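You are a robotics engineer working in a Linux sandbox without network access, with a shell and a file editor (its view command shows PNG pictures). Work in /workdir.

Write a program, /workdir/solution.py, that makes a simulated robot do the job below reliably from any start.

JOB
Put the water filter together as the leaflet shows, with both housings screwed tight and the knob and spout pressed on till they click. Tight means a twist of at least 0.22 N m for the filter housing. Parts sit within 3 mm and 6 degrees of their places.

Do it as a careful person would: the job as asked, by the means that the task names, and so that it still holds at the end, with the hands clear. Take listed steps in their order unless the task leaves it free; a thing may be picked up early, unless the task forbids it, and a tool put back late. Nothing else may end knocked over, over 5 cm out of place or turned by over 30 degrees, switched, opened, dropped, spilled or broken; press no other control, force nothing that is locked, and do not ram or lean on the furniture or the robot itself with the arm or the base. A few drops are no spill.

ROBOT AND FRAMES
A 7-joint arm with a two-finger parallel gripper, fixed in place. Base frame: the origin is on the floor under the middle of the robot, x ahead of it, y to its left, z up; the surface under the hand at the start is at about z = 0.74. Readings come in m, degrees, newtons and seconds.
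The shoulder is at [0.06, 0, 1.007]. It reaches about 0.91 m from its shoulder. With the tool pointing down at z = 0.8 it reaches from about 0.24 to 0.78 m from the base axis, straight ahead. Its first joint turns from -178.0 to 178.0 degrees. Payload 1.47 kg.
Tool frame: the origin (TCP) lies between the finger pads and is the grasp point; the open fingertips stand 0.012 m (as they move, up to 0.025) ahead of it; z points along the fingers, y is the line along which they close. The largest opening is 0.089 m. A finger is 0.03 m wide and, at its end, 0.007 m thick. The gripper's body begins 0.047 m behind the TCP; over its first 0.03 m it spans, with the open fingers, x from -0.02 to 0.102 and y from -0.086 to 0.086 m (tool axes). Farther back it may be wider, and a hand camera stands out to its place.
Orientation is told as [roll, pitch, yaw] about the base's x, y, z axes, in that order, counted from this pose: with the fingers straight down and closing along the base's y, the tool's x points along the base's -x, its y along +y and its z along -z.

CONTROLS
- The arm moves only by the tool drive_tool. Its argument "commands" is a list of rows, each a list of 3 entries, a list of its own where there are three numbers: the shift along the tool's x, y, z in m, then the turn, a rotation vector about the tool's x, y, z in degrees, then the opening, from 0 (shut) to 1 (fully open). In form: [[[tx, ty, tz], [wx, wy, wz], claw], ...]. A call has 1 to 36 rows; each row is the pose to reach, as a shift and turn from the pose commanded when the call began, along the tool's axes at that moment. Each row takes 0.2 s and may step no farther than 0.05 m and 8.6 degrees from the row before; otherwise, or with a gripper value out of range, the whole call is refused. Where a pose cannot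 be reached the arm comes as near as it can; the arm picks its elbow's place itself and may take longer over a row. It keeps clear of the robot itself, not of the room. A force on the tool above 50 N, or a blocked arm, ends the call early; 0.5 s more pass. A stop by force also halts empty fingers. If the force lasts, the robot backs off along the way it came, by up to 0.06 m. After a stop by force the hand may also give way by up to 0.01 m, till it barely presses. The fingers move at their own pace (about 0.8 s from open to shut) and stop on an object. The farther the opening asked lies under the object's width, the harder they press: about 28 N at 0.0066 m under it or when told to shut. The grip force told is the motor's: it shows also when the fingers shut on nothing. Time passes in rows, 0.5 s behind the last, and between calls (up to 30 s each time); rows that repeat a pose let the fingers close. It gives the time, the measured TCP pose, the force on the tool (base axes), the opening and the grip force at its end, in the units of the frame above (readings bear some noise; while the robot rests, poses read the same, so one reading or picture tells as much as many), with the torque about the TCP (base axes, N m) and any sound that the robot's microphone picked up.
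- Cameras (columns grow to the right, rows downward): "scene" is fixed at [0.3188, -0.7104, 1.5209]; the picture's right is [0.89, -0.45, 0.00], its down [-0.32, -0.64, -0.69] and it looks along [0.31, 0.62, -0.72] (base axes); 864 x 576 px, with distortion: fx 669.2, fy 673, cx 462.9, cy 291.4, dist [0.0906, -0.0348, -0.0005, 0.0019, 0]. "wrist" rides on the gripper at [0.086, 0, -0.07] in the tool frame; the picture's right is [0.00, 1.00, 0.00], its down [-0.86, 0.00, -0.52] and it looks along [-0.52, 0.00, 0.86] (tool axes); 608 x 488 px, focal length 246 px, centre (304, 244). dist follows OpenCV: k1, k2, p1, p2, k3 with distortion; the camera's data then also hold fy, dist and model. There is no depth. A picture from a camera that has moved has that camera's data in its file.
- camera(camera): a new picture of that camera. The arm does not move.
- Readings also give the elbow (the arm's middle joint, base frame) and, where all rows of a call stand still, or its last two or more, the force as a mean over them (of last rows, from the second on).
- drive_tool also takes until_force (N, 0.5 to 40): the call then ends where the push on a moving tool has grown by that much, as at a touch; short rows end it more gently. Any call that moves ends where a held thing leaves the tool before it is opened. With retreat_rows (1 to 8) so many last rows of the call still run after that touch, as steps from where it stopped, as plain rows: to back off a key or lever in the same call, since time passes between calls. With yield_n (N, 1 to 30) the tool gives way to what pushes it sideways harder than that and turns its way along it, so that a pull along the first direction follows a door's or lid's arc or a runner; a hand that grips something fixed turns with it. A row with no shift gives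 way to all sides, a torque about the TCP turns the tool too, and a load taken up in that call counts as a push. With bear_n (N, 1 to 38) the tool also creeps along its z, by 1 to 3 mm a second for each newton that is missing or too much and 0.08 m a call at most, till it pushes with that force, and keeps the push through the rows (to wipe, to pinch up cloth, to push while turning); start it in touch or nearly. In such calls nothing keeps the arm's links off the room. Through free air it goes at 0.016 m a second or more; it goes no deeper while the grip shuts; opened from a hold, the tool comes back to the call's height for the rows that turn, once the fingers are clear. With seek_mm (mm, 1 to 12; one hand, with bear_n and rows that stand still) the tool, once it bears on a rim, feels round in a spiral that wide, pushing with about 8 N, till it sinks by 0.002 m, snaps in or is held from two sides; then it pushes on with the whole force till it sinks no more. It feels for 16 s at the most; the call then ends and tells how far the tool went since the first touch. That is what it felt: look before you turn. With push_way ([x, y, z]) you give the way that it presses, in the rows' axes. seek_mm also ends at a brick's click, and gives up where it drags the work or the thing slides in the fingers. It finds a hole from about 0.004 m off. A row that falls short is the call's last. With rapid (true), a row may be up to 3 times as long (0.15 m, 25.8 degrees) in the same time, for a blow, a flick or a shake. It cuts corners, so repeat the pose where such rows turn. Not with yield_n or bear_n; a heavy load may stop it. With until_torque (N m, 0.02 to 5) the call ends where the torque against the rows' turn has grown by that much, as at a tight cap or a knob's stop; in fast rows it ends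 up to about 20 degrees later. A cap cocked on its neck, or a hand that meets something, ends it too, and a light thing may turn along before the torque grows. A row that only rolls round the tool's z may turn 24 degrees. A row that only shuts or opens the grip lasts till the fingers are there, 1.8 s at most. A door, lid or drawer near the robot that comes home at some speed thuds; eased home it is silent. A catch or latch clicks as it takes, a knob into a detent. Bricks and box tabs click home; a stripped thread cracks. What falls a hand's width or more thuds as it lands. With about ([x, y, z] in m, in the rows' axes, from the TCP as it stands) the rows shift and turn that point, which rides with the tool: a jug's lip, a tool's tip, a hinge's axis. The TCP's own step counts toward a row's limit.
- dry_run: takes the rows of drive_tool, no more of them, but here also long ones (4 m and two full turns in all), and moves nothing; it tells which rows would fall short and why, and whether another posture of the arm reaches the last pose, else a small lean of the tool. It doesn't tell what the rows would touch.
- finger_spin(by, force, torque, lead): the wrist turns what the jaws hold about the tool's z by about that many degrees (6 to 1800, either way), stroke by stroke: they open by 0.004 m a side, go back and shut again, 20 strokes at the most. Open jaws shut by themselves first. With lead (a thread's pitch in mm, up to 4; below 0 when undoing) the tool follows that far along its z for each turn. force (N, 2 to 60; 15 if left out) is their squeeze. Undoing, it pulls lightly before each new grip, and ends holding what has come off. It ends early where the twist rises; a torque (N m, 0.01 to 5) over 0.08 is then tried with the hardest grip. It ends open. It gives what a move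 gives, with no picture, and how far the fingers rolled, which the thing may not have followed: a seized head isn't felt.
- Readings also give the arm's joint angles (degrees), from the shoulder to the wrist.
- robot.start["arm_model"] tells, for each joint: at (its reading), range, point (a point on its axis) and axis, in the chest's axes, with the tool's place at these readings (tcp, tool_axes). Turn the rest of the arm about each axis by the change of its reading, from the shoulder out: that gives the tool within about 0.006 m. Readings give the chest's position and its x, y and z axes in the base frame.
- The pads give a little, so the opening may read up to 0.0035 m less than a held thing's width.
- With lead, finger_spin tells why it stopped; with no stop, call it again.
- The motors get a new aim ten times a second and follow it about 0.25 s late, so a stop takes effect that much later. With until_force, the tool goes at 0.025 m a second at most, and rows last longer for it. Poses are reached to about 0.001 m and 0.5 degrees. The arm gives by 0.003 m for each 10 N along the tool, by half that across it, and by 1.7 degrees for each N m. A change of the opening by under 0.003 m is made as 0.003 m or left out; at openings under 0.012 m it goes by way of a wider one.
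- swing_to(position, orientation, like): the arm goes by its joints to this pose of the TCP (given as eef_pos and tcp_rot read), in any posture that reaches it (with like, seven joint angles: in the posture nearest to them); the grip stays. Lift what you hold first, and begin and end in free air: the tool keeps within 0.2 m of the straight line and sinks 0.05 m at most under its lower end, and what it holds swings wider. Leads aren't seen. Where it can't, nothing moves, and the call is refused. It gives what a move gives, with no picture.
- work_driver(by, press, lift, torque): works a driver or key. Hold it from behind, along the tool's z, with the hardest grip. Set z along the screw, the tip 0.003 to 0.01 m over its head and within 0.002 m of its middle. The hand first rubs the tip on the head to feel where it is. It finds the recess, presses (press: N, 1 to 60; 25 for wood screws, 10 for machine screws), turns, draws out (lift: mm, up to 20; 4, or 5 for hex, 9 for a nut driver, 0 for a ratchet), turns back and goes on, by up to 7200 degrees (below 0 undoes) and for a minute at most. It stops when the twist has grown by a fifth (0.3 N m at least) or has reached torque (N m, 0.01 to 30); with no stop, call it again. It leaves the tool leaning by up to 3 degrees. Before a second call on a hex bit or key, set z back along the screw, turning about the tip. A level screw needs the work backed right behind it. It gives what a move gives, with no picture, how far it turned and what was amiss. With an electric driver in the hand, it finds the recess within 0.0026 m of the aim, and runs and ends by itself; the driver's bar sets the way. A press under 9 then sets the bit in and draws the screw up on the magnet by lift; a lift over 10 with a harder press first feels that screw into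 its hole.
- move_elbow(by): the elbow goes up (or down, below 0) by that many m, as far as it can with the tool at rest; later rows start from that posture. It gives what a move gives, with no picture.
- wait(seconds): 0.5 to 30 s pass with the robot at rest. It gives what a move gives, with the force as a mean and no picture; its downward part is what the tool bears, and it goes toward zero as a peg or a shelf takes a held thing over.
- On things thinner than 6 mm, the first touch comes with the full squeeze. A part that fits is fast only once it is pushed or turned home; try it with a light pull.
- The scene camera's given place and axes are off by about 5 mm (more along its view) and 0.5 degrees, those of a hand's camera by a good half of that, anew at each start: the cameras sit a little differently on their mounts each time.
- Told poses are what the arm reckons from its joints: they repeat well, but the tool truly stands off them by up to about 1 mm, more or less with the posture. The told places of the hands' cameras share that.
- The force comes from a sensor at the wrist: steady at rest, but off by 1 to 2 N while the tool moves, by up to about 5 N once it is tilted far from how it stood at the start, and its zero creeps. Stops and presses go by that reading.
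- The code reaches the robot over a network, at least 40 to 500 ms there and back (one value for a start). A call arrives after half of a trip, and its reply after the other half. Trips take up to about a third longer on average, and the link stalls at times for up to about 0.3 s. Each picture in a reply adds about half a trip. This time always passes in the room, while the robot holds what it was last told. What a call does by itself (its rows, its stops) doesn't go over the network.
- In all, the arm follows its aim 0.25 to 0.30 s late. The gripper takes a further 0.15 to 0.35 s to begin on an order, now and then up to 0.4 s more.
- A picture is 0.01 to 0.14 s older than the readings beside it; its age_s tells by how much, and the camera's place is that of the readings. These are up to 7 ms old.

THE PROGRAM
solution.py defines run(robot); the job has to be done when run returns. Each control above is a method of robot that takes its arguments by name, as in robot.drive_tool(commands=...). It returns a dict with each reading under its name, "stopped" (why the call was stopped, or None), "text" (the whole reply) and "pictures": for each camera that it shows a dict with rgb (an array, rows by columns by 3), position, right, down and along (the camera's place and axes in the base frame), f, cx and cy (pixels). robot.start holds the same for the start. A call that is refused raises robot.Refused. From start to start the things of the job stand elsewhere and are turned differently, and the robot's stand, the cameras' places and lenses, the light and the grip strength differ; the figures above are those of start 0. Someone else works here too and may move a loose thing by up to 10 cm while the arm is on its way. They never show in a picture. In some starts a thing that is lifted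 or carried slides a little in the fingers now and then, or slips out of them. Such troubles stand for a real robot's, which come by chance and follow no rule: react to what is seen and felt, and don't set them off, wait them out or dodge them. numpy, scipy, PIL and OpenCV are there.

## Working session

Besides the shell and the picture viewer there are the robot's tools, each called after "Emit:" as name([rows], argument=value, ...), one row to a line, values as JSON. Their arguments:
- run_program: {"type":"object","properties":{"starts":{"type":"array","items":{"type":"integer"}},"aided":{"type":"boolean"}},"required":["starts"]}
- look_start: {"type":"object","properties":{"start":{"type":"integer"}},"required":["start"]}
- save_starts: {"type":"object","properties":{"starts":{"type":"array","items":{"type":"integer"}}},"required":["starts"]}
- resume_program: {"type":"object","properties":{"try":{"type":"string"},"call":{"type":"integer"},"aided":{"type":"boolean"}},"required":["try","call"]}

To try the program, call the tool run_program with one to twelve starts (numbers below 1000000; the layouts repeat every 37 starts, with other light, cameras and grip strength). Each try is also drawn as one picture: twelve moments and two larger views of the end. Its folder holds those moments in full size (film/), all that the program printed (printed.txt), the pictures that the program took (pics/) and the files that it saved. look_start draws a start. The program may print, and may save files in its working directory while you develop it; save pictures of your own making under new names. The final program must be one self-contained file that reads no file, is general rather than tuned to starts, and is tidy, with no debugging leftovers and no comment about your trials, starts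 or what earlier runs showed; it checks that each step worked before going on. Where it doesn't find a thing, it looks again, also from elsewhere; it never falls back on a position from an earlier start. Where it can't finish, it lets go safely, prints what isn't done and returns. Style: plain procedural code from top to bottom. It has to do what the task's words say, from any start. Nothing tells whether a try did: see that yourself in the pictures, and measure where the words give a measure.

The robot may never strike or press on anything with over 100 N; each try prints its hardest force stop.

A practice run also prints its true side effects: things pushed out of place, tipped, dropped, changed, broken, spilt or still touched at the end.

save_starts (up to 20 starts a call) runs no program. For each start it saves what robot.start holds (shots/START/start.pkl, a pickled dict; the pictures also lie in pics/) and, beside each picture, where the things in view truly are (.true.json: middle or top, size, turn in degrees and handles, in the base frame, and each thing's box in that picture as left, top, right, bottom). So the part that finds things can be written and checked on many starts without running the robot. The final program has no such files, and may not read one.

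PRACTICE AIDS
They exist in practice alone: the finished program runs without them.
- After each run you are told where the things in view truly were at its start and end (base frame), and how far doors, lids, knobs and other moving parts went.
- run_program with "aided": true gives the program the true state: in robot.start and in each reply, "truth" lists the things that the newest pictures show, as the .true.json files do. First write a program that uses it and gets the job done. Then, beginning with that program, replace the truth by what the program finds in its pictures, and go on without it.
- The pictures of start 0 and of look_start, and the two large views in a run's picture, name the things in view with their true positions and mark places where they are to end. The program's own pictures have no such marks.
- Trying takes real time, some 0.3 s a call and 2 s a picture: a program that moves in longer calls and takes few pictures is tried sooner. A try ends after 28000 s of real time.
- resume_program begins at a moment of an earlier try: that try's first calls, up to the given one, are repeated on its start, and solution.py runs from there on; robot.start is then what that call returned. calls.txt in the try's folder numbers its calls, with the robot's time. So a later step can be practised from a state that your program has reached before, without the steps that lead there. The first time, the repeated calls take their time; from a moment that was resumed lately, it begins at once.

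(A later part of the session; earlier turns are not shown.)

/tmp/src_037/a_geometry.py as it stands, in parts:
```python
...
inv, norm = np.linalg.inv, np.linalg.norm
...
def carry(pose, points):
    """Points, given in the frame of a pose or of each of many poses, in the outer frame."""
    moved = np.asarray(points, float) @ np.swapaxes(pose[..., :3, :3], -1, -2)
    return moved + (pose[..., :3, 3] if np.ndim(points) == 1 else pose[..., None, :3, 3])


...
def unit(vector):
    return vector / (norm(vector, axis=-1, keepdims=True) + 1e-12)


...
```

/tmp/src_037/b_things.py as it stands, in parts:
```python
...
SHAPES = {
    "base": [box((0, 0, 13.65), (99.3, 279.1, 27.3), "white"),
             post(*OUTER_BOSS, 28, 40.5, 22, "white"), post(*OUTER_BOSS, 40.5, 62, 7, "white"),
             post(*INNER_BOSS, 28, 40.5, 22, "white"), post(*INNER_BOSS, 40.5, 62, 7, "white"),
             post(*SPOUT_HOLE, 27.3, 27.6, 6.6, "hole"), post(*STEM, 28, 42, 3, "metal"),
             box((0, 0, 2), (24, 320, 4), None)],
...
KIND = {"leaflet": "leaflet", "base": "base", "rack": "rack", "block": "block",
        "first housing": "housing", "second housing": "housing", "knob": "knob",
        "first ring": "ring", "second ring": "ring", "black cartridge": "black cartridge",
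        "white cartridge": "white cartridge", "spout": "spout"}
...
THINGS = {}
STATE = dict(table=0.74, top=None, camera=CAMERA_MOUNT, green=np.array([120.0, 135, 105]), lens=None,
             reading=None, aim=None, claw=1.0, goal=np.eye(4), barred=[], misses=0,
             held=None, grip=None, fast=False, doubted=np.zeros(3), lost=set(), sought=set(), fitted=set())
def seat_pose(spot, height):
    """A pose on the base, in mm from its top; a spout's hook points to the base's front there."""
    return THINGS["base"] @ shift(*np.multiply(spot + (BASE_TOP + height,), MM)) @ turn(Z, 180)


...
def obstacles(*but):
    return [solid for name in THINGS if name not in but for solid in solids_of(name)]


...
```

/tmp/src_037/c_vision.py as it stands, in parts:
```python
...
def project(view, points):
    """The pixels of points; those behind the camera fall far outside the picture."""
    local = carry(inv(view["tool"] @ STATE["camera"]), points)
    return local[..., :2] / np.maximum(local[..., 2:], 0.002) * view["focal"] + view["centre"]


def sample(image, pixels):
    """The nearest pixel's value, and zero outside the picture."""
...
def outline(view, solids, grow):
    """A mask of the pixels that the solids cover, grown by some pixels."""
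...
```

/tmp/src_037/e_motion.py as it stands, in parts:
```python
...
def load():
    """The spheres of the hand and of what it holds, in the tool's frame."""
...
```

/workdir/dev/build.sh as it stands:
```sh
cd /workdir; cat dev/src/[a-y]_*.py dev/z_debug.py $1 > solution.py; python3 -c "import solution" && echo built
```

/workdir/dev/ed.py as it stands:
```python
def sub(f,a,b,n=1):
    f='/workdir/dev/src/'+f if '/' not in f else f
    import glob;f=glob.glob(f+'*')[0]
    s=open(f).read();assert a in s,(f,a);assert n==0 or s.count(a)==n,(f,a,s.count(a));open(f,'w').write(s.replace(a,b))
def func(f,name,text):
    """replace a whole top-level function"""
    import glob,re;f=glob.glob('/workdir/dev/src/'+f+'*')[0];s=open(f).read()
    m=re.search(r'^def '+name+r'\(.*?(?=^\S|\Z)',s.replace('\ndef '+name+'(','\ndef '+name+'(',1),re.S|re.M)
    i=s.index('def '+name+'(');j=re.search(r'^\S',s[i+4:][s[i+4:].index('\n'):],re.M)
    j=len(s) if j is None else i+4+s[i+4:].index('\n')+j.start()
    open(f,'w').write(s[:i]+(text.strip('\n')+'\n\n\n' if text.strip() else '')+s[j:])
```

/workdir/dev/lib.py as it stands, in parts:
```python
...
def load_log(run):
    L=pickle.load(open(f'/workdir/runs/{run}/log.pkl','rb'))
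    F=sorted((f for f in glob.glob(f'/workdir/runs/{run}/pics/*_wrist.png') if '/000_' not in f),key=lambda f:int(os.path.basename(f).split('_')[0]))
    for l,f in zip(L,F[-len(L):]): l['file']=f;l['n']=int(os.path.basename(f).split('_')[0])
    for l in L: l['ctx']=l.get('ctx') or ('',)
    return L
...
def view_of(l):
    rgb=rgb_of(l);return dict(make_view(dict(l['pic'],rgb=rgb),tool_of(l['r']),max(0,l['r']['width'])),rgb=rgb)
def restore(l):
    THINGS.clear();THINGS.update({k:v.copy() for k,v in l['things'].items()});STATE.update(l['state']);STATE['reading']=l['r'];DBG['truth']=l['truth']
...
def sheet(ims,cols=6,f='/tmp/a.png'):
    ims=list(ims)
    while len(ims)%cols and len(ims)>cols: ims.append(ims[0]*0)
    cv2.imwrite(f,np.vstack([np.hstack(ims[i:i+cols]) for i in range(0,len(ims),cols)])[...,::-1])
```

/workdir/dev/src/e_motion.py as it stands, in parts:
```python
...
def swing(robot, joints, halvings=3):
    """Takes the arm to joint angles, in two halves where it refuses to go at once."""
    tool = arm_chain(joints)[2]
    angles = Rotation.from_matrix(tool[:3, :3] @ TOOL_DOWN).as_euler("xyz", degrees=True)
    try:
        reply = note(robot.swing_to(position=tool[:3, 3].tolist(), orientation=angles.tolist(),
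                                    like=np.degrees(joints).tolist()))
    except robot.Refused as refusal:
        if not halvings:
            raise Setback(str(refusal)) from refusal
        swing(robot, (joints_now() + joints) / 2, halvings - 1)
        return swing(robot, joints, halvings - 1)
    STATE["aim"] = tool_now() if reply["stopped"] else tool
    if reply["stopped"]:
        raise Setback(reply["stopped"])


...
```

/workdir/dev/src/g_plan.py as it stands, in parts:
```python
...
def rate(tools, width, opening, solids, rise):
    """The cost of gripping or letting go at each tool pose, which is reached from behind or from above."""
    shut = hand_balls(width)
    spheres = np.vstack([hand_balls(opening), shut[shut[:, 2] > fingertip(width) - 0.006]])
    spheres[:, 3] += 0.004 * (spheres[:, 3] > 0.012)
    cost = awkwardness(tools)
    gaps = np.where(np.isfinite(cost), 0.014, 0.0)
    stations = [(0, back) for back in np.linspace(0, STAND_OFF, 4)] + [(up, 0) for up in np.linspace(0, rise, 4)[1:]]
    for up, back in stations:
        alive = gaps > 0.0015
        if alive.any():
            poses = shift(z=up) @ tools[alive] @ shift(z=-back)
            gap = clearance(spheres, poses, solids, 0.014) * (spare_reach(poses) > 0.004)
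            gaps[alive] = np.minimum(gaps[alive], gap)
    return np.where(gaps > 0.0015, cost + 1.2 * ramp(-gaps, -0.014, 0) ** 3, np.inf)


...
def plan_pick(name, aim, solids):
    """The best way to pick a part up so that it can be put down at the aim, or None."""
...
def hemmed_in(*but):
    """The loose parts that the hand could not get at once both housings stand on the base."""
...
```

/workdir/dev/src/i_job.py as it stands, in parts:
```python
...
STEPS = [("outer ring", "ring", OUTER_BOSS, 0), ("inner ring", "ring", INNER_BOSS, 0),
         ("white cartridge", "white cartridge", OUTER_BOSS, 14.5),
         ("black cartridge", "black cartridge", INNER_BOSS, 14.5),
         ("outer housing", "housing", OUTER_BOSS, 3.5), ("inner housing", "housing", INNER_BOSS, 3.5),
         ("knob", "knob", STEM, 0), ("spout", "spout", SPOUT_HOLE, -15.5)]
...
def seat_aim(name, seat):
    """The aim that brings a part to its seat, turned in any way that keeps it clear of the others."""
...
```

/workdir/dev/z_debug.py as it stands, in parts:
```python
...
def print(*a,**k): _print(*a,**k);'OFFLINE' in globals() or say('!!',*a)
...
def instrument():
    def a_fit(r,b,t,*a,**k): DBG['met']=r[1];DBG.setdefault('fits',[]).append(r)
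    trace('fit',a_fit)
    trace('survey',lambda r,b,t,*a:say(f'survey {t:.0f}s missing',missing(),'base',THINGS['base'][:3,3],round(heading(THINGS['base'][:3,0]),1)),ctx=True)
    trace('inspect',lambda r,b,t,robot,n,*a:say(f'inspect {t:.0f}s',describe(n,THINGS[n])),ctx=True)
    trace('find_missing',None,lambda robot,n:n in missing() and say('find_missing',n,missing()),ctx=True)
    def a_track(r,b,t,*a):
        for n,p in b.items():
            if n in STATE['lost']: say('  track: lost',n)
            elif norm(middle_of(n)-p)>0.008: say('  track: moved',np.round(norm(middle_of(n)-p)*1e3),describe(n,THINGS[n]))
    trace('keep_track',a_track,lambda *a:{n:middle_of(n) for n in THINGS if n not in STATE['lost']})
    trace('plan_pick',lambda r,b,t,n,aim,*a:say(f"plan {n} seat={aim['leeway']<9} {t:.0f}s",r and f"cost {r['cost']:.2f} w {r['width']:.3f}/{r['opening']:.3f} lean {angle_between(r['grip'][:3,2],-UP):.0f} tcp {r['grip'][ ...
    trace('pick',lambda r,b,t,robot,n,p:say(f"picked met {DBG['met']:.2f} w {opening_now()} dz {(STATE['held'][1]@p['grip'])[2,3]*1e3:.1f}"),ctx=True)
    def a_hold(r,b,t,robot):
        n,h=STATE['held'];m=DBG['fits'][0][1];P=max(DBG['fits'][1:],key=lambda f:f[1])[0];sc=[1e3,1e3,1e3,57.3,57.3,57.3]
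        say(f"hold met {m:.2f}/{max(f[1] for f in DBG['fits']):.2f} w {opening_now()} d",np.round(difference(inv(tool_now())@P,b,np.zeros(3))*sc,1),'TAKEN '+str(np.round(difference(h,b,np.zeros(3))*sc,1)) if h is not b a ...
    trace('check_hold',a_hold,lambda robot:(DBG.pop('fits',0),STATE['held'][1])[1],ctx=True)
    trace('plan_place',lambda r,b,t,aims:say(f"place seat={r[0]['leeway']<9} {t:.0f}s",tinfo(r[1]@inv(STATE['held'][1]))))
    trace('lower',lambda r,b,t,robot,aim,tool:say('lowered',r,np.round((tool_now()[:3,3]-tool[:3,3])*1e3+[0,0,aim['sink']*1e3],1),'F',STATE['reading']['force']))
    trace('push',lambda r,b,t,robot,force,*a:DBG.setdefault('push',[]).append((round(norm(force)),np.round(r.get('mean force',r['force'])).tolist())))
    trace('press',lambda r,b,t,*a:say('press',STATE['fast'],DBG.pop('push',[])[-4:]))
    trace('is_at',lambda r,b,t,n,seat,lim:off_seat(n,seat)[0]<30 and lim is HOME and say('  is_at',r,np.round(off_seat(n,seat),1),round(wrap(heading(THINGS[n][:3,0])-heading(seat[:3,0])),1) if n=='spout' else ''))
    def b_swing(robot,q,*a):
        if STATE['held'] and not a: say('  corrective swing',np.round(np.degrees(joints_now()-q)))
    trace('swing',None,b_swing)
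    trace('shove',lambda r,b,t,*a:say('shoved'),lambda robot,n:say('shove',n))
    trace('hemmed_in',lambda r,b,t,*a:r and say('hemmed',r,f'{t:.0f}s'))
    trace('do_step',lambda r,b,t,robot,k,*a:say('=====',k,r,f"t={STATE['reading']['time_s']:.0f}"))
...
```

View /tmp/a.png

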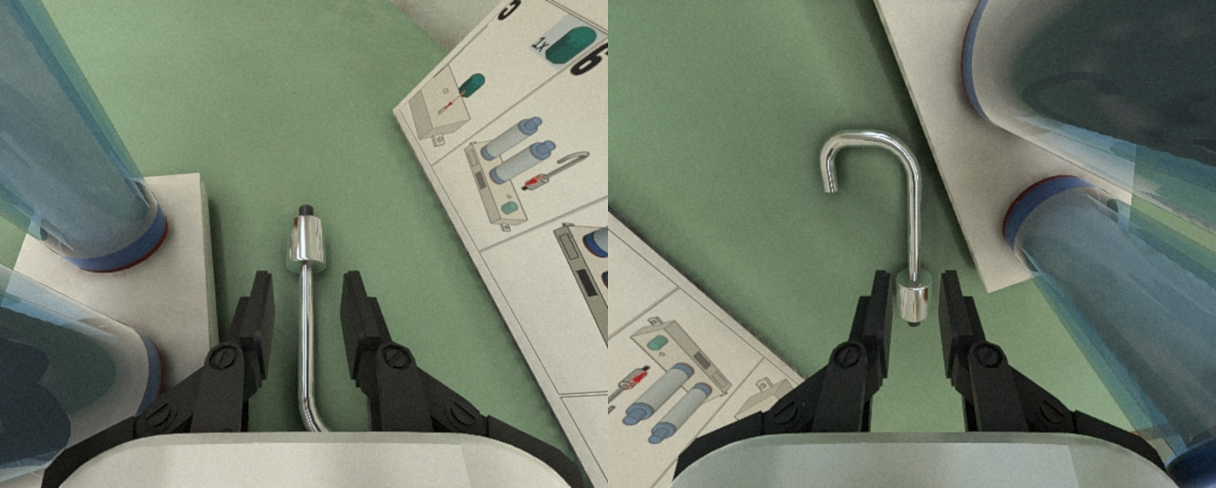

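```bash
cd /workdir; python3 - <<'EOF'
exec(open('dev/ed.py').read())
sub('g_',"spheres[:, 3] += 0.004 * (spheres[:, 3] > 0.012)","spheres[:, 3] += 0.0045 * (spheres[:, 3] > 0.009)")
EOF
cat > /tmp/t63.py <<'EOF'
exec(open('/workdir/dev/lib.py').read())
import collections
out=collections.Counter()
for run in sorted(os.listdir('runs')):
    if run[:3] not in('031','037') or not os.path.exists(f'runs/{run}/log.pkl'): continue
    L=load_log(run);seen=set();row=[]
    for l in L:
        if l['ctx'][0]=='pick' and l['ctx'][1] not in seen:
            n=l['ctx'][1];seen.add(n);restore(l);STATE['barred']=[]
            if n=='white cartridge': row.append(('hemmed',hemmed_in(n)))
            if KIND[n] in('spout','knob','housing'):
                k=len(STATE['fitted']);st=STEPS[k]
                if st[1]!=KIND[n]: continue
                seat=seat_pose(*st[2:]);p=plan_pick(n,seat_aim(n,seat),obstacles(n))
                row.append(f"{KIND[n][0]}:{p['cost']:.1f}" if p else KIND[n][0]+':-')
    _print(run,*row)
EOF
python3 /tmp/t63.py > /tmp/o1.txt; sed -i 's/0.0045 \* (spheres\[:, 3\] > 0.009)/0.004 * (spheres[:, 3] > 0.012)/' dev/src/g_plan.py;  python3 /tmp/t63.py > /tmp/o2.txt; sed -i 's/0.004 \* (spheres\[:, 3\] > 0.012)/0.0045 * (spheres[:, 3] > 0.009)/' dev/src/g_plan.py; paste /tmp/o1.txt /tmp/o2.txt | sed "s/('hemmed', //g; s/[0-9]*_start//g"; grep -n "0.0045 \*" dev/src/g_plan.py
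```

```text
25 []) h:1.1 h:1.7 k:0.8 s:2.0	25 []) h:1.1 h:1.7 k:0.8 s:2.0
26 []) h:1.1 h:1.2 k:0.8 s:2.6	26 []) h:1.1 h:1.2 k:0.8 s:2.6
27 []) h:1.2 h:1.1 k:0.8	27 []) h:1.2 h:1.1 k:0.8
28 []) h:1.1 h:1.1 k:1.0 s:2.1	28 []) h:1.1 h:1.1 k:1.0 s:2.1
30 []) h:1.0 h:2.4 k:1.0 s:2.4	30 []) h:1.0 h:2.4 k:1.0 s:2.4
31 []) h:1.0 h:1.2 k:0.8 s:2.7	31 []) h:1.0 h:1.2 k:0.8 s:2.7
32 []) h:1.1 h:2.1 k:0.8 s:3.9	32 []) h:1.1 h:2.1 k:0.8 s:3.9
33 []) h:1.8 h:1.4 k:1.5 s:2.3	33 []) h:1.8 h:1.4 k:1.5 s:2.3
35 []) h:1.1 h:1.4 k:0.8 s:2.8	35 []) h:1.1 h:1.4 k:0.8 s:2.8
37 []) h:1.1 h:1.1 k:1.1 s:3.3	37 []) h:1.1 h:1.1 k:1.1 s:3.3
38 []) h:1.4 h:1.9 k:2.0 s:-	38 []) h:1.3 h:1.9 k:2.0 s:-
39 []) h:1.2 h:1.9 k:0.8 s:3.1	39 []) h:1.2 h:1.9 k:0.8 s:3.1
41 []) h:1.1 h:1.9 k:0.8 s:2.2	41 []) h:1.1 h:1.8 k:0.8 s:2.2
43 []) h:1.0 h:1.1 k:0.8 s:-	43 []) h:1.0 h:1.1 k:0.8 s:-
44 []) h:2.3 h:1.1 k:1.2 s:2.3	44 []) h:2.3 h:1.1 k:1.2 s:2.3
45 []) h:1.5 h:1.1 k:0.8 s:2.3	45 []) h:1.5 h:1.1 k:0.8 s:2.3
55 []) h:1.7 h:3.1 k:0.9	55 []) h:1.7 h:3.1 k:0.9
66 []) h:1.1 h:1.1 k:0.8 s:2.4	66 []) h:1.1 h:1.1 k:0.8 s:2.4
73 []) h:1.3 h:1.1 k:0.8 s:2.2	73 []) h:1.3 h:1.1 k:0.8 s:2.2
49:    spheres[:, 3] += 0.0045 * (spheres[:, 3] > 0.009)
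```

```bash
cd /workdir; cat > /tmp/t64.py <<'EOF'
exec(open('/workdir/dev/lib.py').read())
ims=[]
for run in sorted(os.listdir('runs')):
    if run[:3] not in('031','037') or not os.path.exists(f'runs/{run}/log.pkl'): continue
    L=load_log(run);restore(L[-1]);P=THINGS['leaflet']@SHAPES['leaflet'][0]['pose']
    W,H=420,297
    u,v=np.meshgrid(np.linspace(0.21,-0.21,W),np.linspace(0.1485,-0.1485,H))
    pts=carry(P,np.stack([v,u,0*u+0.0015],-1).reshape(-1,3))
    best=np.full(W*H,-1.0);img=np.zeros((W*H,3),np.uint8)
    for l in L[:12]:
        vw=view_of(l);cam=vw['tool']@STATE['camera'];px=project(vw,pts)
        free=sample(~outline(vw,vw['hand'],14),px)
        d=cam[:3,3]-pts;q=free*np.abs(unit(d)@P[:3,2])/norm(d,axis=1)**2
        c=cv2.remap(vw['rgb'],px[:,0].reshape(H,W).astype('f4'),px[:,1].reshape(H,W).astype('f4'),cv2.INTER_CUBIC).reshape(-1,3)
        m=q>best;img[m]=c[m];best[m]=q[m]
    ims.append(img.reshape(H,W,3))
sheet(ims[:16],4)
EOF
python3 /tmp/t64.py
```

```text
(no output)
```

View /tmp/a.png

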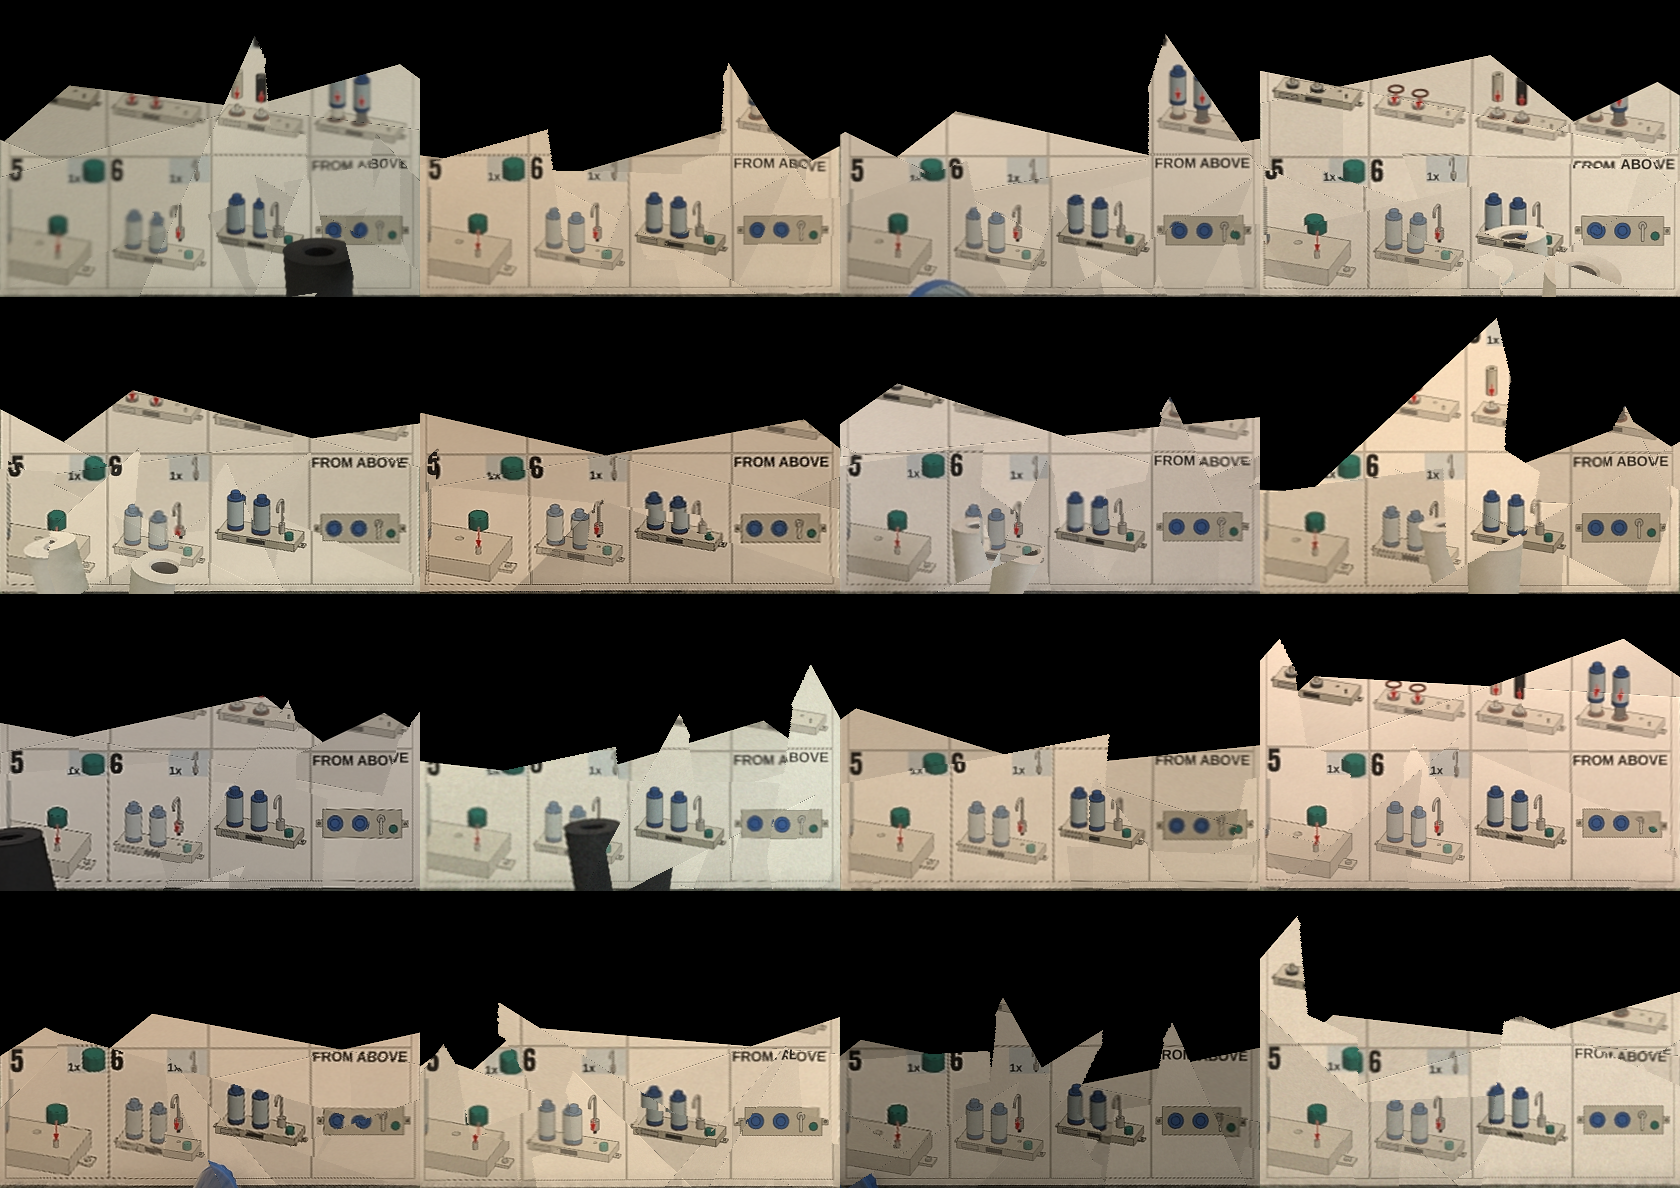

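```bash
cd /workdir; ls shots | wc -l; ls shots/5 shots/5/pics; python3 - <<'EOF'
import json,glob
t=json.load(open(glob.glob('shots/5/pics/*scene.true.json')[0]));print(str(t)[:1500])
EOF
```

```text
37
shots/5:
pics
start.pkl

shots/5/pics:
000_scene.json
000_scene.png
000_scene.true.json
000_wrist.json
000_wrist.png
000_wrist.true.json
{'time_s': 0.0, 'things': [{'name': 'sealing ring', 'centre': [0.539, -0.201, 0.754], 'size': [0.056, 0.056, 0.004], 'yaw': -90.0, 'tilt': 0, 'foot_top_z': [0.752, 0.756], 'box': [515, 242, 545, 267]}, {'name': 'white filter cartridge', 'centre': [0.63, 0.441, 0.787], 'size': [0.038, 0.038, 0.095], 'yaw': -48.0, 'tilt': 0, 'foot_top_z': [0.74, 0.835], 'box': [222, 454, 263, 504]}, {'name': 'sealing ring', 'centre': [0.54, -0.285, 0.754], 'size': [0.056, 0.056, 0.004], 'yaw': -90.0, 'tilt': 0, 'foot_top_z': [0.752, 0.756], 'box': [540, 215, 569, 239]}, {'name': 'black filter cartridge', 'centre': [0.517, 0.089, 0.787], 'size': [0.038, 0.038, 0.095], 'yaw': -128.0, 'tilt': 0, 'foot_top_z': [0.74, 0.835], 'box': [433, 332, 456, 381]}, {'name': 'filter housing', 'centre': [0.714, -0.001, 0.768], 'size': [0.056, 0.056, 0.134], 'yaw': -105.0, 'tilt': 90, 'foot_top_z': [0.74, 0.796], 'box': [352, 248, 429, 295]}, {'name': 'filter housing', 'centre': [0.656, 0.329, 0.768], 'size': [0.056, 0.056, 0.134], 'yaw': 179.0, 'tilt': 90, 'foot_top_z': [0.74, 0.796], 'box': [250, 390, 329, 460]}, {'name': 'spout', 'centre': [0.47, -0.093, 0.751], 'size': [0.028, 0.07, 0.157], 'yaw': -93.0, 'tilt': 94, 'foot_top_z': [0.729, 0.772], 'box': [487, 291, 568, 334]}, {'name': 'tap knob', 'centre': [0.795, -0.146, 0.751], 'size': [0.03, 0.03, 0.022], 'yaw': 158.0, 'tilt': 0, 'foot_top_z': [0.74, 0.762], 'box': [399, 202, 415, 221]}]}
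```

```bash
cd /workdir; python3 - <<'EOF'
import cv2,numpy as np
ims=[cv2.resize(cv2.imread(f'shots/{s}/pics/000_scene.png'),None,fx=.5,fy=.5,interpolation=cv2.INTER_AREA) for s in (0,1,2,3,4,5)]
cv2.imwrite('/tmp/a.png',np.vstack([np.hstack(ims[:3]),np.hstack(ims[3:])]))
EOF
```

```text
(no output)
```

View /tmp/a.png

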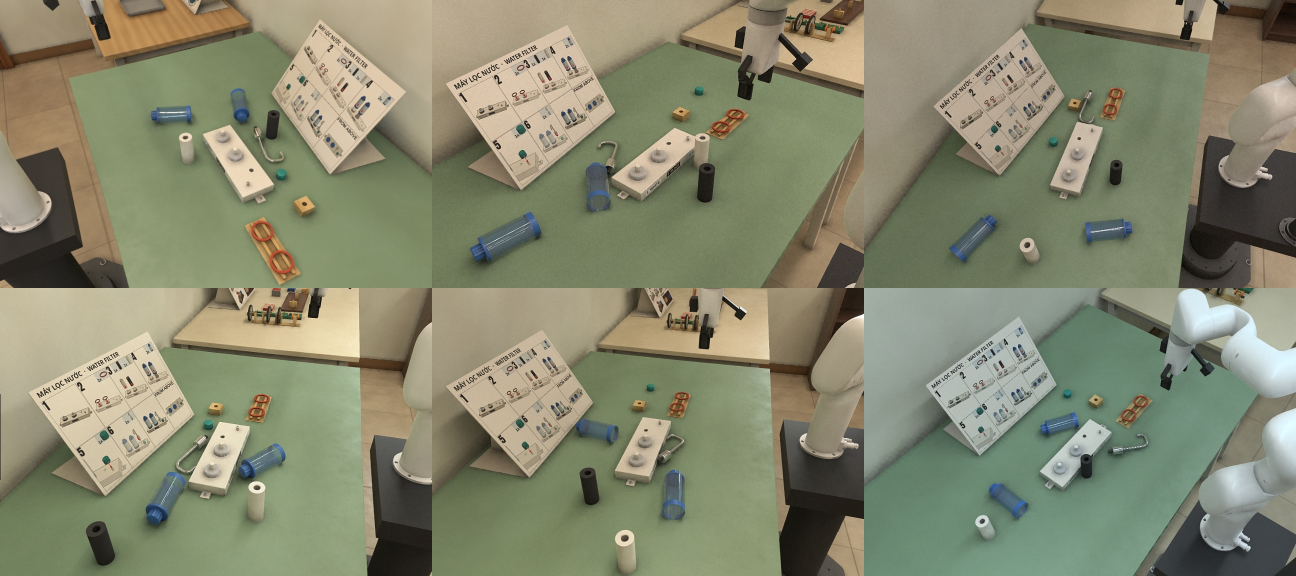

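```bash
cd /workdir; cat > /tmp/t65.py <<'EOF'
exec(open('/workdir/dev/lib.py').read())
import json
ims={}
for run in sorted(os.listdir('runs'))[::-1]:
    s=int(run.split('start')[1])
    if s%37 in ims or not os.path.exists(f'runs/{run}/log.pkl'): continue
    try:
        L=pickle.load(open(f'runs/{run}/log.pkl','rb'));P=L[-1]['things']['leaflet']@SHAPES['leaflet'][0]['pose']
    except Exception: continue
    c=json.load(open(f'shots/{s%37}/pics/000_scene.json'));rgb=cv2.imread(f'shots/{s%37}/pics/000_scene.png')[...,::-1]
    W,H=160,150
    u,v=np.meshgrid(np.linspace(0.03,-0.13,W),np.linspace(0.14,-0.01,H))
    pts=carry(P,np.stack([v,u,0*u+0.0015],-1).reshape(-1,3))
    loc=(pts-c['position'])@np.array([c['right'],c['down'],c['along']]).T
    px=cv2.projectPoints(loc,np.zeros(3),np.zeros(3),np.array([[c['f'],0,c['cx']],[0,c.get('fy',c['f']),c['cy']],[0,0,1.]]),np.array(c.get('dist',[0]*5),float))[0][:,0]
    im=cv2.remap(rgb.copy(),px[:,0].reshape(H,W).astype('f4'),px[:,1].reshape(H,W).astype('f4'),cv2.INTER_CUBIC)
    cv2.putText(im,str(s%37),(2,145),0,0.5,(255,0,0),1);ims[s%37]=im
_print(sorted(set(range(37))-set(ims)))
sheet([ims[k] for k in sorted(ims)],8)
EOF
python3 /tmp/t65.py
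```

```text
[]
```

View /tmp/a.png

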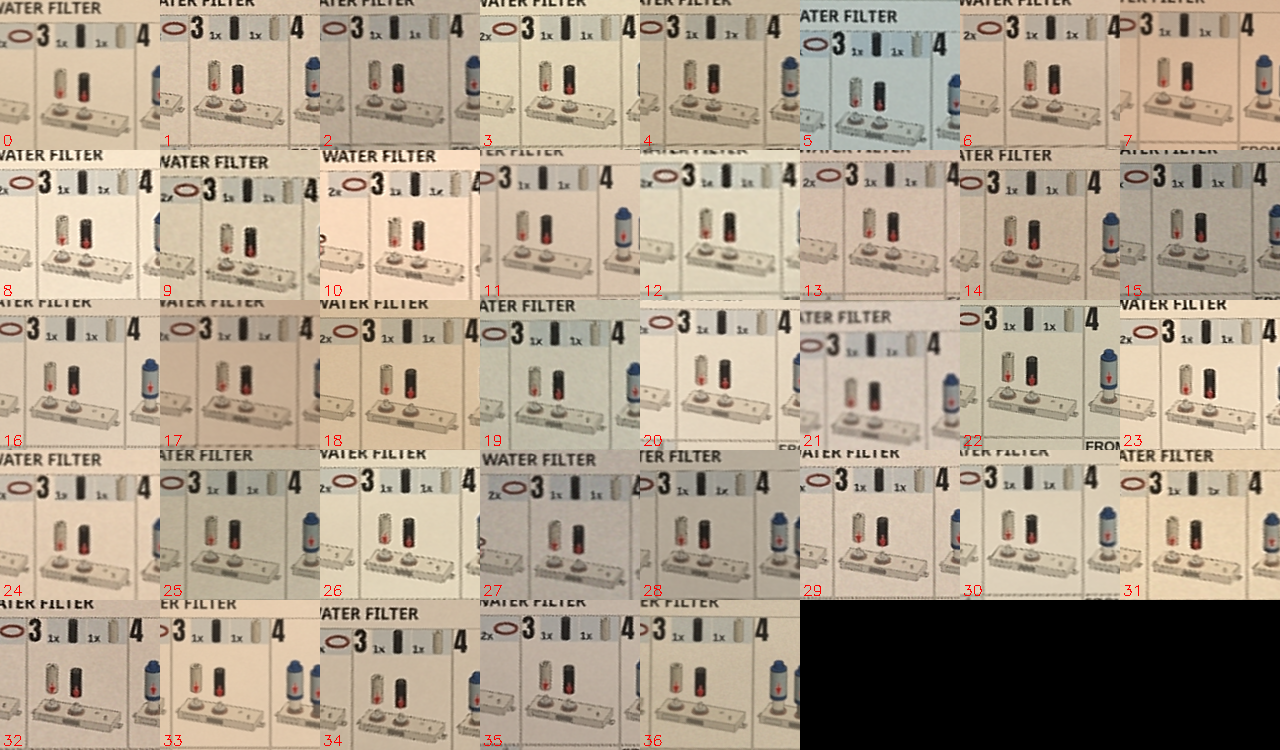

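```bash
cd /workdir; grep -h "finger_spin" runs/037_start{66,73,38}/trace.txt | cut -c1-220 | sed 's/  */ /g'; bash dev/build.sh
```

```text
[250] finger_spin {'fingers rolled': 540.0} z=0.9186 F=[0.6, -0.3, -0.1] w=0.0481
[251] finger_spin {'fingers rolled': 540.0} z=0.9152 F=[0.6, -0.2, -0.1] w=0.0481
[252] finger_spin the twist at the wrist rose to the torque asked for {'fingers rolled': 1.0} z=0.9155 F=[0.8, 0.0, -0.1] w=0.0475
[309] finger_spin {'fingers rolled': 540.0} z=0.9186 F=[0.8, 0.1, 0.3] w=0.0481
[310] finger_spin {'fingers rolled': 540.0} z=0.9143 F=[0.4, 0.2, 0.2] w=0.0481
[311] finger_spin the twist at the wrist rose to the torque asked for {'fingers rolled': 1.0} z=0.9144 F=[0.4, 0.5, -0.2] w=0.0475
[266] finger_spin {'fingers rolled': 540.0} z=0.9186 F=[-0.4, -0.1, -0.3] w=0.0476
[267] finger_spin the twist at the wrist rose to the torque asked for {'fingers rolled': 530.0} z=0.9148 F=[-0.6, -0.2, -0.5] w=0.0473
[330] finger_spin {'fingers rolled': 540.0} z=0.9182 F=[-0.5, 0.1, 0.3] w=0.0481
[331] finger_spin {'fingers rolled': 540.0} z=0.9146 F=[-1.0, -0.4, 0.1] w=0.0484
[332] finger_spin the twist at the wrist rose to the torque asked for {'fingers rolled': 0.0} z=0.9147 F=[-0.4, -0.2, 0.4] w=0.0473
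[264] finger_spin {'fingers rolled': 540.0} z=0.9169 F=[0.5, -0.3, 0.1] w=0.0479
[265] finger_spin {'fingers rolled': 540.0} z=0.9129 F=[0.5, -0.1, 0.3] w=0.0479
[266] finger_spin the twist at the wrist rose to the torque asked for {'fingers rolled': 1.0} z=0.9132 F=[0.5, -0.3, 0.1] w=0.0479
[325] finger_spin {'fingers rolled': 540.0} z=0.9183 F=[0.6, 0.0, 0.4] w=0.0473
[326] finger_spin {'fingers rolled': 540.0} z=0.9145 F=[0.4, 0.0, 0.1] w=0.0473
[327] finger_spin the twist at the wrist rose to the torque asked for {'fingers rolled': 1.0} z=0.9146 F=[0.7, -0.1, 0.1] w=0.0473
built
```

Emit:
run_program(starts=[75,92,46,47,48,49,50,51,52,54,58], aided=true)

```text
start 75: the program ran to its end; ended at 1241 s after 543 calls; force stops 0; side effects: none; picture: runs/041_start75/film.png
truly, at the start (base frame, m): sealing ring middle [0.59, -0.345, 0.754], turned -90.0 degrees; white filter cartridge middle [0.549, -0.167, 0.787], turned 101.0 degrees; sealing ring middle [0.59, -0.435, 0.754], turned -90.0 degrees; black filter cartridge middle [0.474, -0.069, 0.787], turned 168.0 degrees; filter housing middle [0.701, 0.079, 0.768], turned 50.0 degrees; filter housing middle [0.736, 0.319, 0.768], turned -104.0 degrees; spout middle [0.775, -0.029, 0.751], turned -20.0 degrees; tap knob middle [0.768, -0.496, 0.751], turned 83.0 degrees
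truly, at the end (base frame, m): sealing ring middle [0.64, -0.008, 0.77], turned -90.0 degrees; white filter cartridge middle [0.64, -0.007, 0.83], turned 106.0 degrees; sealing ring middle [0.64, -0.095, 0.77], turned -103.0 degrees; black filter cartridge middle [0.641, -0.096, 0.83], turned 163.0 degrees; filter housing middle [0.64, -0.008, 0.839], turned 94.0 degrees; filter housing middle [0.64, -0.096, 0.839], turned 86.0 degrees; spout middle [0.637, -0.166, 0.831], turned -90.0 degrees; tap knob middle [0.622, -0.21, 0.779], turned 83.0 degrees
the filter is put together
cpu 88 pics 87

start 92: the program ran to its end; ended at 1070 s after 573 calls; force stops 0; side effects: none; picture: runs/041_start92/film.png
truly, at the start (base frame, m): sealing ring middle [0.54, 0.105, 0.754], turned -90.0 degrees; white filter cartridge middle [0.672, 0.491, 0.787], turned -56.0 degrees; sealing ring middle [0.54, 0.015, 0.754], turned -90.0 degrees; black filter cartridge middle [0.413, 0.555, 0.787], turned -154.0 degrees; filter housing middle [0.504, 0.376, 0.768], turned -137.0 degrees; filter housing middle [0.762, 0.461, 0.768], turned 118.0 degrees; spout middle [0.52, 0.201, 0.761], turned -177.0 degrees; tap knob middle [0.66, 0.215, 0.751], turned 75.0 degrees
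truly, at the end (base frame, m): sealing ring middle [0.59, 0.442, 0.77], turned -34.0 degrees; white filter cartridge middle [0.59, 0.443, 0.83], turned -52.0 degrees; sealing ring middle [0.59, 0.354, 0.77], turned -84.0 degrees; black filter cartridge middle [0.59, 0.354, 0.83], turned -154.0 degrees; filter housing middle [0.59, 0.442, 0.839], turned -160.0 degrees; filter housing middle [0.59, 0.354, 0.839], turned 92.0 degrees; spout middle [0.587, 0.284, 0.831], turned -90.0 degrees; tap knob middle [0.572, 0.24, 0.779], turned 71.0 degrees
trying again: stopped in row 11: the held thing left the tool; the commanded pose is now the measured one
the filter is put together
cpu 88 pics 94

start 46: the program ran to its end; ended at 1051 s after 535 calls; force stops 0; side effects: none; picture: runs/041_start46/film.png
truly, at the start (base frame, m): sealing ring middle [0.539, -0.098, 0.754], turned -90.0 degrees; white filter cartridge middle [0.747, 0.107, 0.787], turned -143.0 degrees; sealing ring middle [0.54, -0.185, 0.754], turned -90.0 degrees; black filter cartridge middle [0.553, 0.344, 0.787], turned -129.0 degrees; filter housing middle [0.588, 0.56, 0.768], turned 54.0 degrees; filter housing middle [0.697, 0.386, 0.768], turned 71.0 degrees; spout middle [0.393, 0.089, 0.751], turned 64.0 degrees; tap knob middle [0.713, -0.251, 0.751], turned -173.0 degrees
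truly, at the end (base frame, m): sealing ring middle [0.59, 0.242, 0.77], turned -92.0 degrees; white filter cartridge middle [0.591, 0.242, 0.83], turned -138.0 degrees; sealing ring middle [0.59, 0.154, 0.77], turned -87.0 degrees; black filter cartridge middle [0.59, 0.154, 0.83], turned -129.0 degrees; filter housing middle [0.59, 0.154, 0.839], turned -73.0 degrees; filter housing middle [0.59, 0.242, 0.839], turned 134.0 degrees; spout middle [0.587, 0.084, 0.831], turned -90.0 degrees; tap knob middle [0.572, 0.04, 0.779], turned -168.0 degrees
the filter is put together
cpu 83 pics 79

start 47: the program ran to its end; ended at 1144 s after 576 calls; force stops 0; side effects: none; picture: runs/041_start47/film.png
truly, at the start (base frame, m): sealing ring middle [0.64, -0.195, 0.754], turned -90.0 degrees; white filter cartridge middle [0.737, 0.34, 0.787], turned -71.0 degrees; sealing ring middle [0.64, -0.285, 0.754], turned -90.0 degrees; black filter cartridge middle [0.657, 0.273, 0.787], turned -96.0 degrees; filter housing middle [0.478, 0.112, 0.768], turned 148.0 degrees; filter housing middle [0.847, 0.14, 0.768], turned 138.0 degrees; spout middle [0.756, -0.061, 0.751], turned 62.0 degrees; tap knob middle [0.625, 0.065, 0.751], turned 36.0 degrees
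truly, at the end (base frame, m): sealing ring middle [0.69, 0.142, 0.77], turned -97.0 degrees; white filter cartridge middle [0.69, 0.142, 0.83], turned -71.0 degrees; sealing ring middle [0.69, 0.054, 0.77], turned -93.0 degrees; black filter cartridge middle [0.69, 0.054, 0.83], turned -86.0 degrees; filter housing middle [0.69, 0.054, 0.839], turned 65.0 degrees; filter housing middle [0.69, 0.142, 0.839], turned 117.0 degrees; spout middle [0.687, -0.016, 0.831], turned -90.0 degrees; tap knob middle [0.672, -0.06, 0.779], turned 30.0 degrees
the filter is put together
cpu 98 pics 90

start 48: the program ran to its end; ended at 1068 s after 517 calls; force stops 0; side effects: none; picture: runs/041_start48/film.png
truly, at the start (base frame, m): sealing ring middle [0.54, -0.295, 0.754], turned -90.0 degrees; white filter cartridge middle [0.543, 0.145, 0.787], turned 6.0 degrees; sealing ring middle [0.54, -0.385, 0.754], turned -90.0 degrees; black filter cartridge middle [0.524, 0.207, 0.787], turned -166.0 degrees; filter housing middle [0.522, 0.312, 0.768], turned 104.0 degrees; filter housing middle [0.676, 0.177, 0.768], turned 167.0 degrees; spout middle [0.469, -0.031, 0.751], turned 74.0 degrees; tap knob middle [0.568, -0.458, 0.751], turned -93.0 degrees
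truly, at the end (base frame, m): sealing ring middle [0.59, 0.042, 0.77], turned -88.0 degrees; white filter cartridge middle [0.591, 0.042, 0.83], turned 6.0 degrees; sealing ring middle [0.59, -0.045, 0.77], turned -96.0 degrees; black filter cartridge middle [0.59, -0.045, 0.83], turned -157.0 degrees; filter housing middle [0.59, -0.046, 0.839], turned 107.0 degrees; filter housing middle [0.59, 0.042, 0.839], turned 103.0 degrees; spout middle [0.587, -0.116, 0.831], turned -89.0 degrees; tap knob middle [0.572, -0.16, 0.779], turned -98.0 degrees
the filter is put together
cpu 88 pics 84

start 49: the program ran to its end; ended at 1193 s after 495 calls; force stops 0; side effects: none; picture: runs/041_start49/film.png
truly, at the start (base frame, m): sealing ring middle [0.54, -0.195, 0.754], turned -90.0 degrees; white filter cartridge middle [0.651, 0.356, 0.787], turned 82.0 degrees; sealing ring middle [0.542, -0.27, 0.754], turned -88.0 degrees; black filter cartridge middle [0.461, 0.155, 0.787], turned 35.0 degrees; filter housing middle [0.69, 0.035, 0.768], turned -29.0 degrees; filter housing middle [0.758, 0.426, 0.768], turned 133.0 degrees; spout middle [0.403, 0.021, 0.751], turned 87.0 degrees; tap knob middle [0.445, -0.286, 0.751], turned -38.0 degrees
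truly, at the end (base frame, m): sealing ring middle [0.591, 0.142, 0.77], turned -91.0 degrees; white filter cartridge middle [0.59, 0.142, 0.83], turned 82.0 degrees; sealing ring middle [0.59, 0.054, 0.77], turned -79.0 degrees; black filter cartridge middle [0.59, 0.054, 0.83], turned 30.0 degrees; filter housing middle [0.59, 0.142, 0.839], turned 119.0 degrees; filter housing middle [0.59, 0.054, 0.839], turned -136.0 degrees; spout middle [0.587, -0.016, 0.831], turned -90.0 degrees; tap knob middle [0.572, -0.06, 0.779], turned -42.0 degrees
the filter is put together
cpu 83 pics 81

start 50: the program ran to its end; ended at 1281 s after 414 calls; force stops 1, the hardest at 50 N; side effects: none; picture: runs/041_start50/film.png
truly, at the start (base frame, m): sealing ring middle [0.538, -0.206, 0.754], turned -89.0 degrees; white filter cartridge middle [0.478, -0.045, 0.787], turned 101.0 degrees; sealing ring middle [0.543, -0.278, 0.754], turned -92.0 degrees; black filter cartridge middle [0.562, 0.27, 0.787], turned -33.0 degrees; filter housing middle [0.819, 0.325, 0.768], turned -71.0 degrees; filter housing middle [0.7, 0.121, 0.768], turned -105.0 degrees; spout middle [0.73, -0.041, 0.751], turned 72.0 degrees; tap knob middle [0.426, -0.295, 0.751], turned 18.0 degrees
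truly, at the end (base frame, m): sealing ring middle [0.59, 0.142, 0.77], turned -94.0 degrees; white filter cartridge middle [0.59, 0.143, 0.83], turned 95.0 degrees; sealing ring middle [0.591, 0.054, 0.77], turned -123.0 degrees; black filter cartridge middle [0.591, 0.054, 0.83], turned -34.0 degrees; filter housing middle [0.59, 0.054, 0.848], turned -166.0 degrees; filter housing middle [0.59, 0.142, 0.839], turned 129.0 degrees; spout middle [0.73, -0.041, 0.751], turned 72.0 degrees; tap knob middle [0.426, -0.295, 0.751], turned 18.0 degrees; leaflet middle [0.95, -0.004, 0.873], turned -94.0 degrees
trying again: the second ring has left the fingers
trying again: stopped in row 20: the force on the tool passed its limit at 50 N (the readings are from after the stop); the commanded pose is now the measured one
trying again: no place for the held part
trying again: the first housing could not be measured
trying again: the first housing could not be measured
trying again: the first housing could not be measured
trying again: the first housing could not be measured
trying again: the first housing could not be measured
trying again: the first housing could not be measured
trying again: the first housing could not be measured
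trying again: the first housing could not be measured
trying again: the first housing could not be measured
trying again: the first housing could not be measured
trying again: the first housing could not be measured
trying again: the first housing could not be measured
trying again: the first housing could not be measured
trying again: the first housing could not be measured
trying again: the first housing could not be measured
not done: inner housing, knob, spout
cpu 754 pics 74

start 51: the program ran to its end; ended at 948 s after 462 calls; force stops 0; side effects: none; picture: runs/041_start51/film.png
truly, at the start (base frame, m): sealing ring middle [0.538, -0.245, 0.754], turned -89.0 degrees; white filter cartridge middle [0.439, -0.008, 0.787], turned -76.0 degrees; sealing ring middle [0.54, -0.335, 0.754], turned -90.0 degrees; black filter cartridge middle [0.436, 0.083, 0.787], turned 175.0 degrees; filter housing middle [0.498, 0.278, 0.768], turned 157.0 degrees; filter housing middle [0.62, 0.22, 0.768], turned -84.0 degrees; spout middle [0.689, -0.124, 0.751], turned -81.0 degrees; tap knob middle [0.373, -0.104, 0.751], turned 105.0 degrees
truly, at the end (base frame, m): sealing ring middle [0.59, 0.092, 0.77], turned -85.0 degrees; white filter cartridge middle [0.59, 0.092, 0.83], turned -76.0 degrees; sealing ring middle [0.59, 0.004, 0.77], turned -102.0 degrees; black filter cartridge middle [0.59, 0.004, 0.83], turned -180.0 degrees; filter housing middle [0.59, 0.004, 0.839], turned -106.0 degrees; filter housing middle [0.59, 0.092, 0.839], turned 110.0 degrees; spout middle [0.587, -0.066, 0.831], turned -90.0 degrees; tap knob middle [0.572, -0.11, 0.779], turned 91.0 degrees
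the filter is put together
cpu 82 pics 79

start 52: the program ran to its end; ended at 1048 s after 530 calls; force stops 0; side effects: none; picture: runs/041_start52/film.png
truly, at the start (base frame, m): sealing ring middle [0.59, -0.145, 0.754], turned -90.0 degrees; white filter cartridge middle [0.567, 0.293, 0.787], turned 157.0 degrees; sealing ring middle [0.59, -0.235, 0.754], turned -90.0 degrees; black filter cartridge middle [0.451, 0.266, 0.787], turned 61.0 degrees; filter housing middle [0.74, 0.035, 0.768], turned 160.0 degrees; filter housing middle [0.744, 0.196, 0.768], turned 69.0 degrees; spout middle [0.807, -0.085, 0.751], turned -39.0 degrees; tap knob middle [0.468, -0.096, 0.751], turned 96.0 degrees
truly, at the end (base frame, m): sealing ring middle [0.64, 0.193, 0.77], turned -87.0 degrees; white filter cartridge middle [0.64, 0.193, 0.83], turned 157.0 degrees; sealing ring middle [0.64, 0.104, 0.77], turned -20.0 degrees; black filter cartridge middle [0.64, 0.104, 0.83], turned 61.0 degrees; filter housing middle [0.64, 0.104, 0.839], turned -115.0 degrees; filter housing middle [0.64, 0.192, 0.839], turned 118.0 degrees; spout middle [0.637, 0.034, 0.831], turned -90.0 degrees; tap knob middle [0.622, -0.01, 0.779], turned 91.0 degrees
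trying again: stopped in row 10: the held thing left the tool; the commanded pose is now the measured one
the filter is put together
cpu 87 pics 87

start 54: the program ran to its end; ended at 989 s after 506 calls; force stops 0; side effects: none; picture: runs/041_start54/film.png
truly, at the start (base frame, m): sealing ring middle [0.54, -0.245, 0.754], turned -90.0 degrees; white filter cartridge middle [0.435, -0.044, 0.787], turned 84.0 degrees; sealing ring middle [0.539, -0.33, 0.754], turned -87.0 degrees; black filter cartridge middle [0.76, 0.345, 0.787], turned 176.0 degrees; filter housing middle [0.497, 0.344, 0.768], turned -44.0 degrees; filter housing middle [0.5, 0.186, 0.768], turned 74.0 degrees; spout middle [0.643, -0.291, 0.75], turned -168.0 degrees; tap knob middle [0.516, 0.012, 0.751], turned -121.0 degrees; leaflet middle [0.861, -0.109, 0.873], turned -79.0 degrees
truly, at the end (base frame, m): sealing ring middle [0.59, 0.092, 0.77], turned -92.0 degrees; white filter cartridge middle [0.59, 0.093, 0.83], turned 119.0 degrees; sealing ring middle [0.59, 0.005, 0.77], turned -88.0 degrees; black filter cartridge middle [0.59, 0.004, 0.83], turned 176.0 degrees; filter housing middle [0.59, 0.004, 0.839], turned -107.0 degrees; filter housing middle [0.59, 0.092, 0.839], turned 109.0 degrees; spout middle [0.587, -0.066, 0.831], turned -90.0 degrees; tap knob middle [0.572, -0.11, 0.779], turned -125.0 degrees
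the filter is put together
cpu 85 pics 79

start 58: the program ran to its end; ended at 1152 s after 635 calls; force stops 0; side effects: none; picture: runs/041_start58/film.png
truly, at the start (base frame, m): sealing ring middle [0.539, -0.387, 0.754], turned -88.0 degrees; white filter cartridge middle [0.521, -0.172, 0.787], turned 178.0 degrees; sealing ring middle [0.496, -0.495, 0.755], turned -69.0 degrees; black filter cartridge middle [0.705, -0.058, 0.787], turned 94.0 degrees; filter housing middle [0.716, 0.112, 0.768], turned -142.0 degrees; filter housing middle [0.588, 0.232, 0.768], turned 103.0 degrees; spout middle [0.457, -0.533, 0.751], turned 103.0 degrees; tap knob middle [0.448, -0.36, 0.751], turned 9.0 degrees
truly, at the end (base frame, m): sealing ring middle [0.591, -0.058, 0.77], turned -89.0 degrees; white filter cartridge middle [0.59, -0.058, 0.83], turned -178.0 degrees; sealing ring middle [0.59, -0.145, 0.77], turned -71.0 degrees; black filter cartridge middle [0.59, -0.146, 0.83], turned 79.0 degrees; filter housing middle [0.59, -0.058, 0.839], turned 7.0 degrees; filter housing middle [0.59, -0.146, 0.839], turned -166.0 degrees; spout middle [0.587, -0.216, 0.831], turned -90.0 degrees; tap knob middle [0.572, -0.26, 0.779], turned 4.0 degrees
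the filter is put together
cpu 90 pics 95
```

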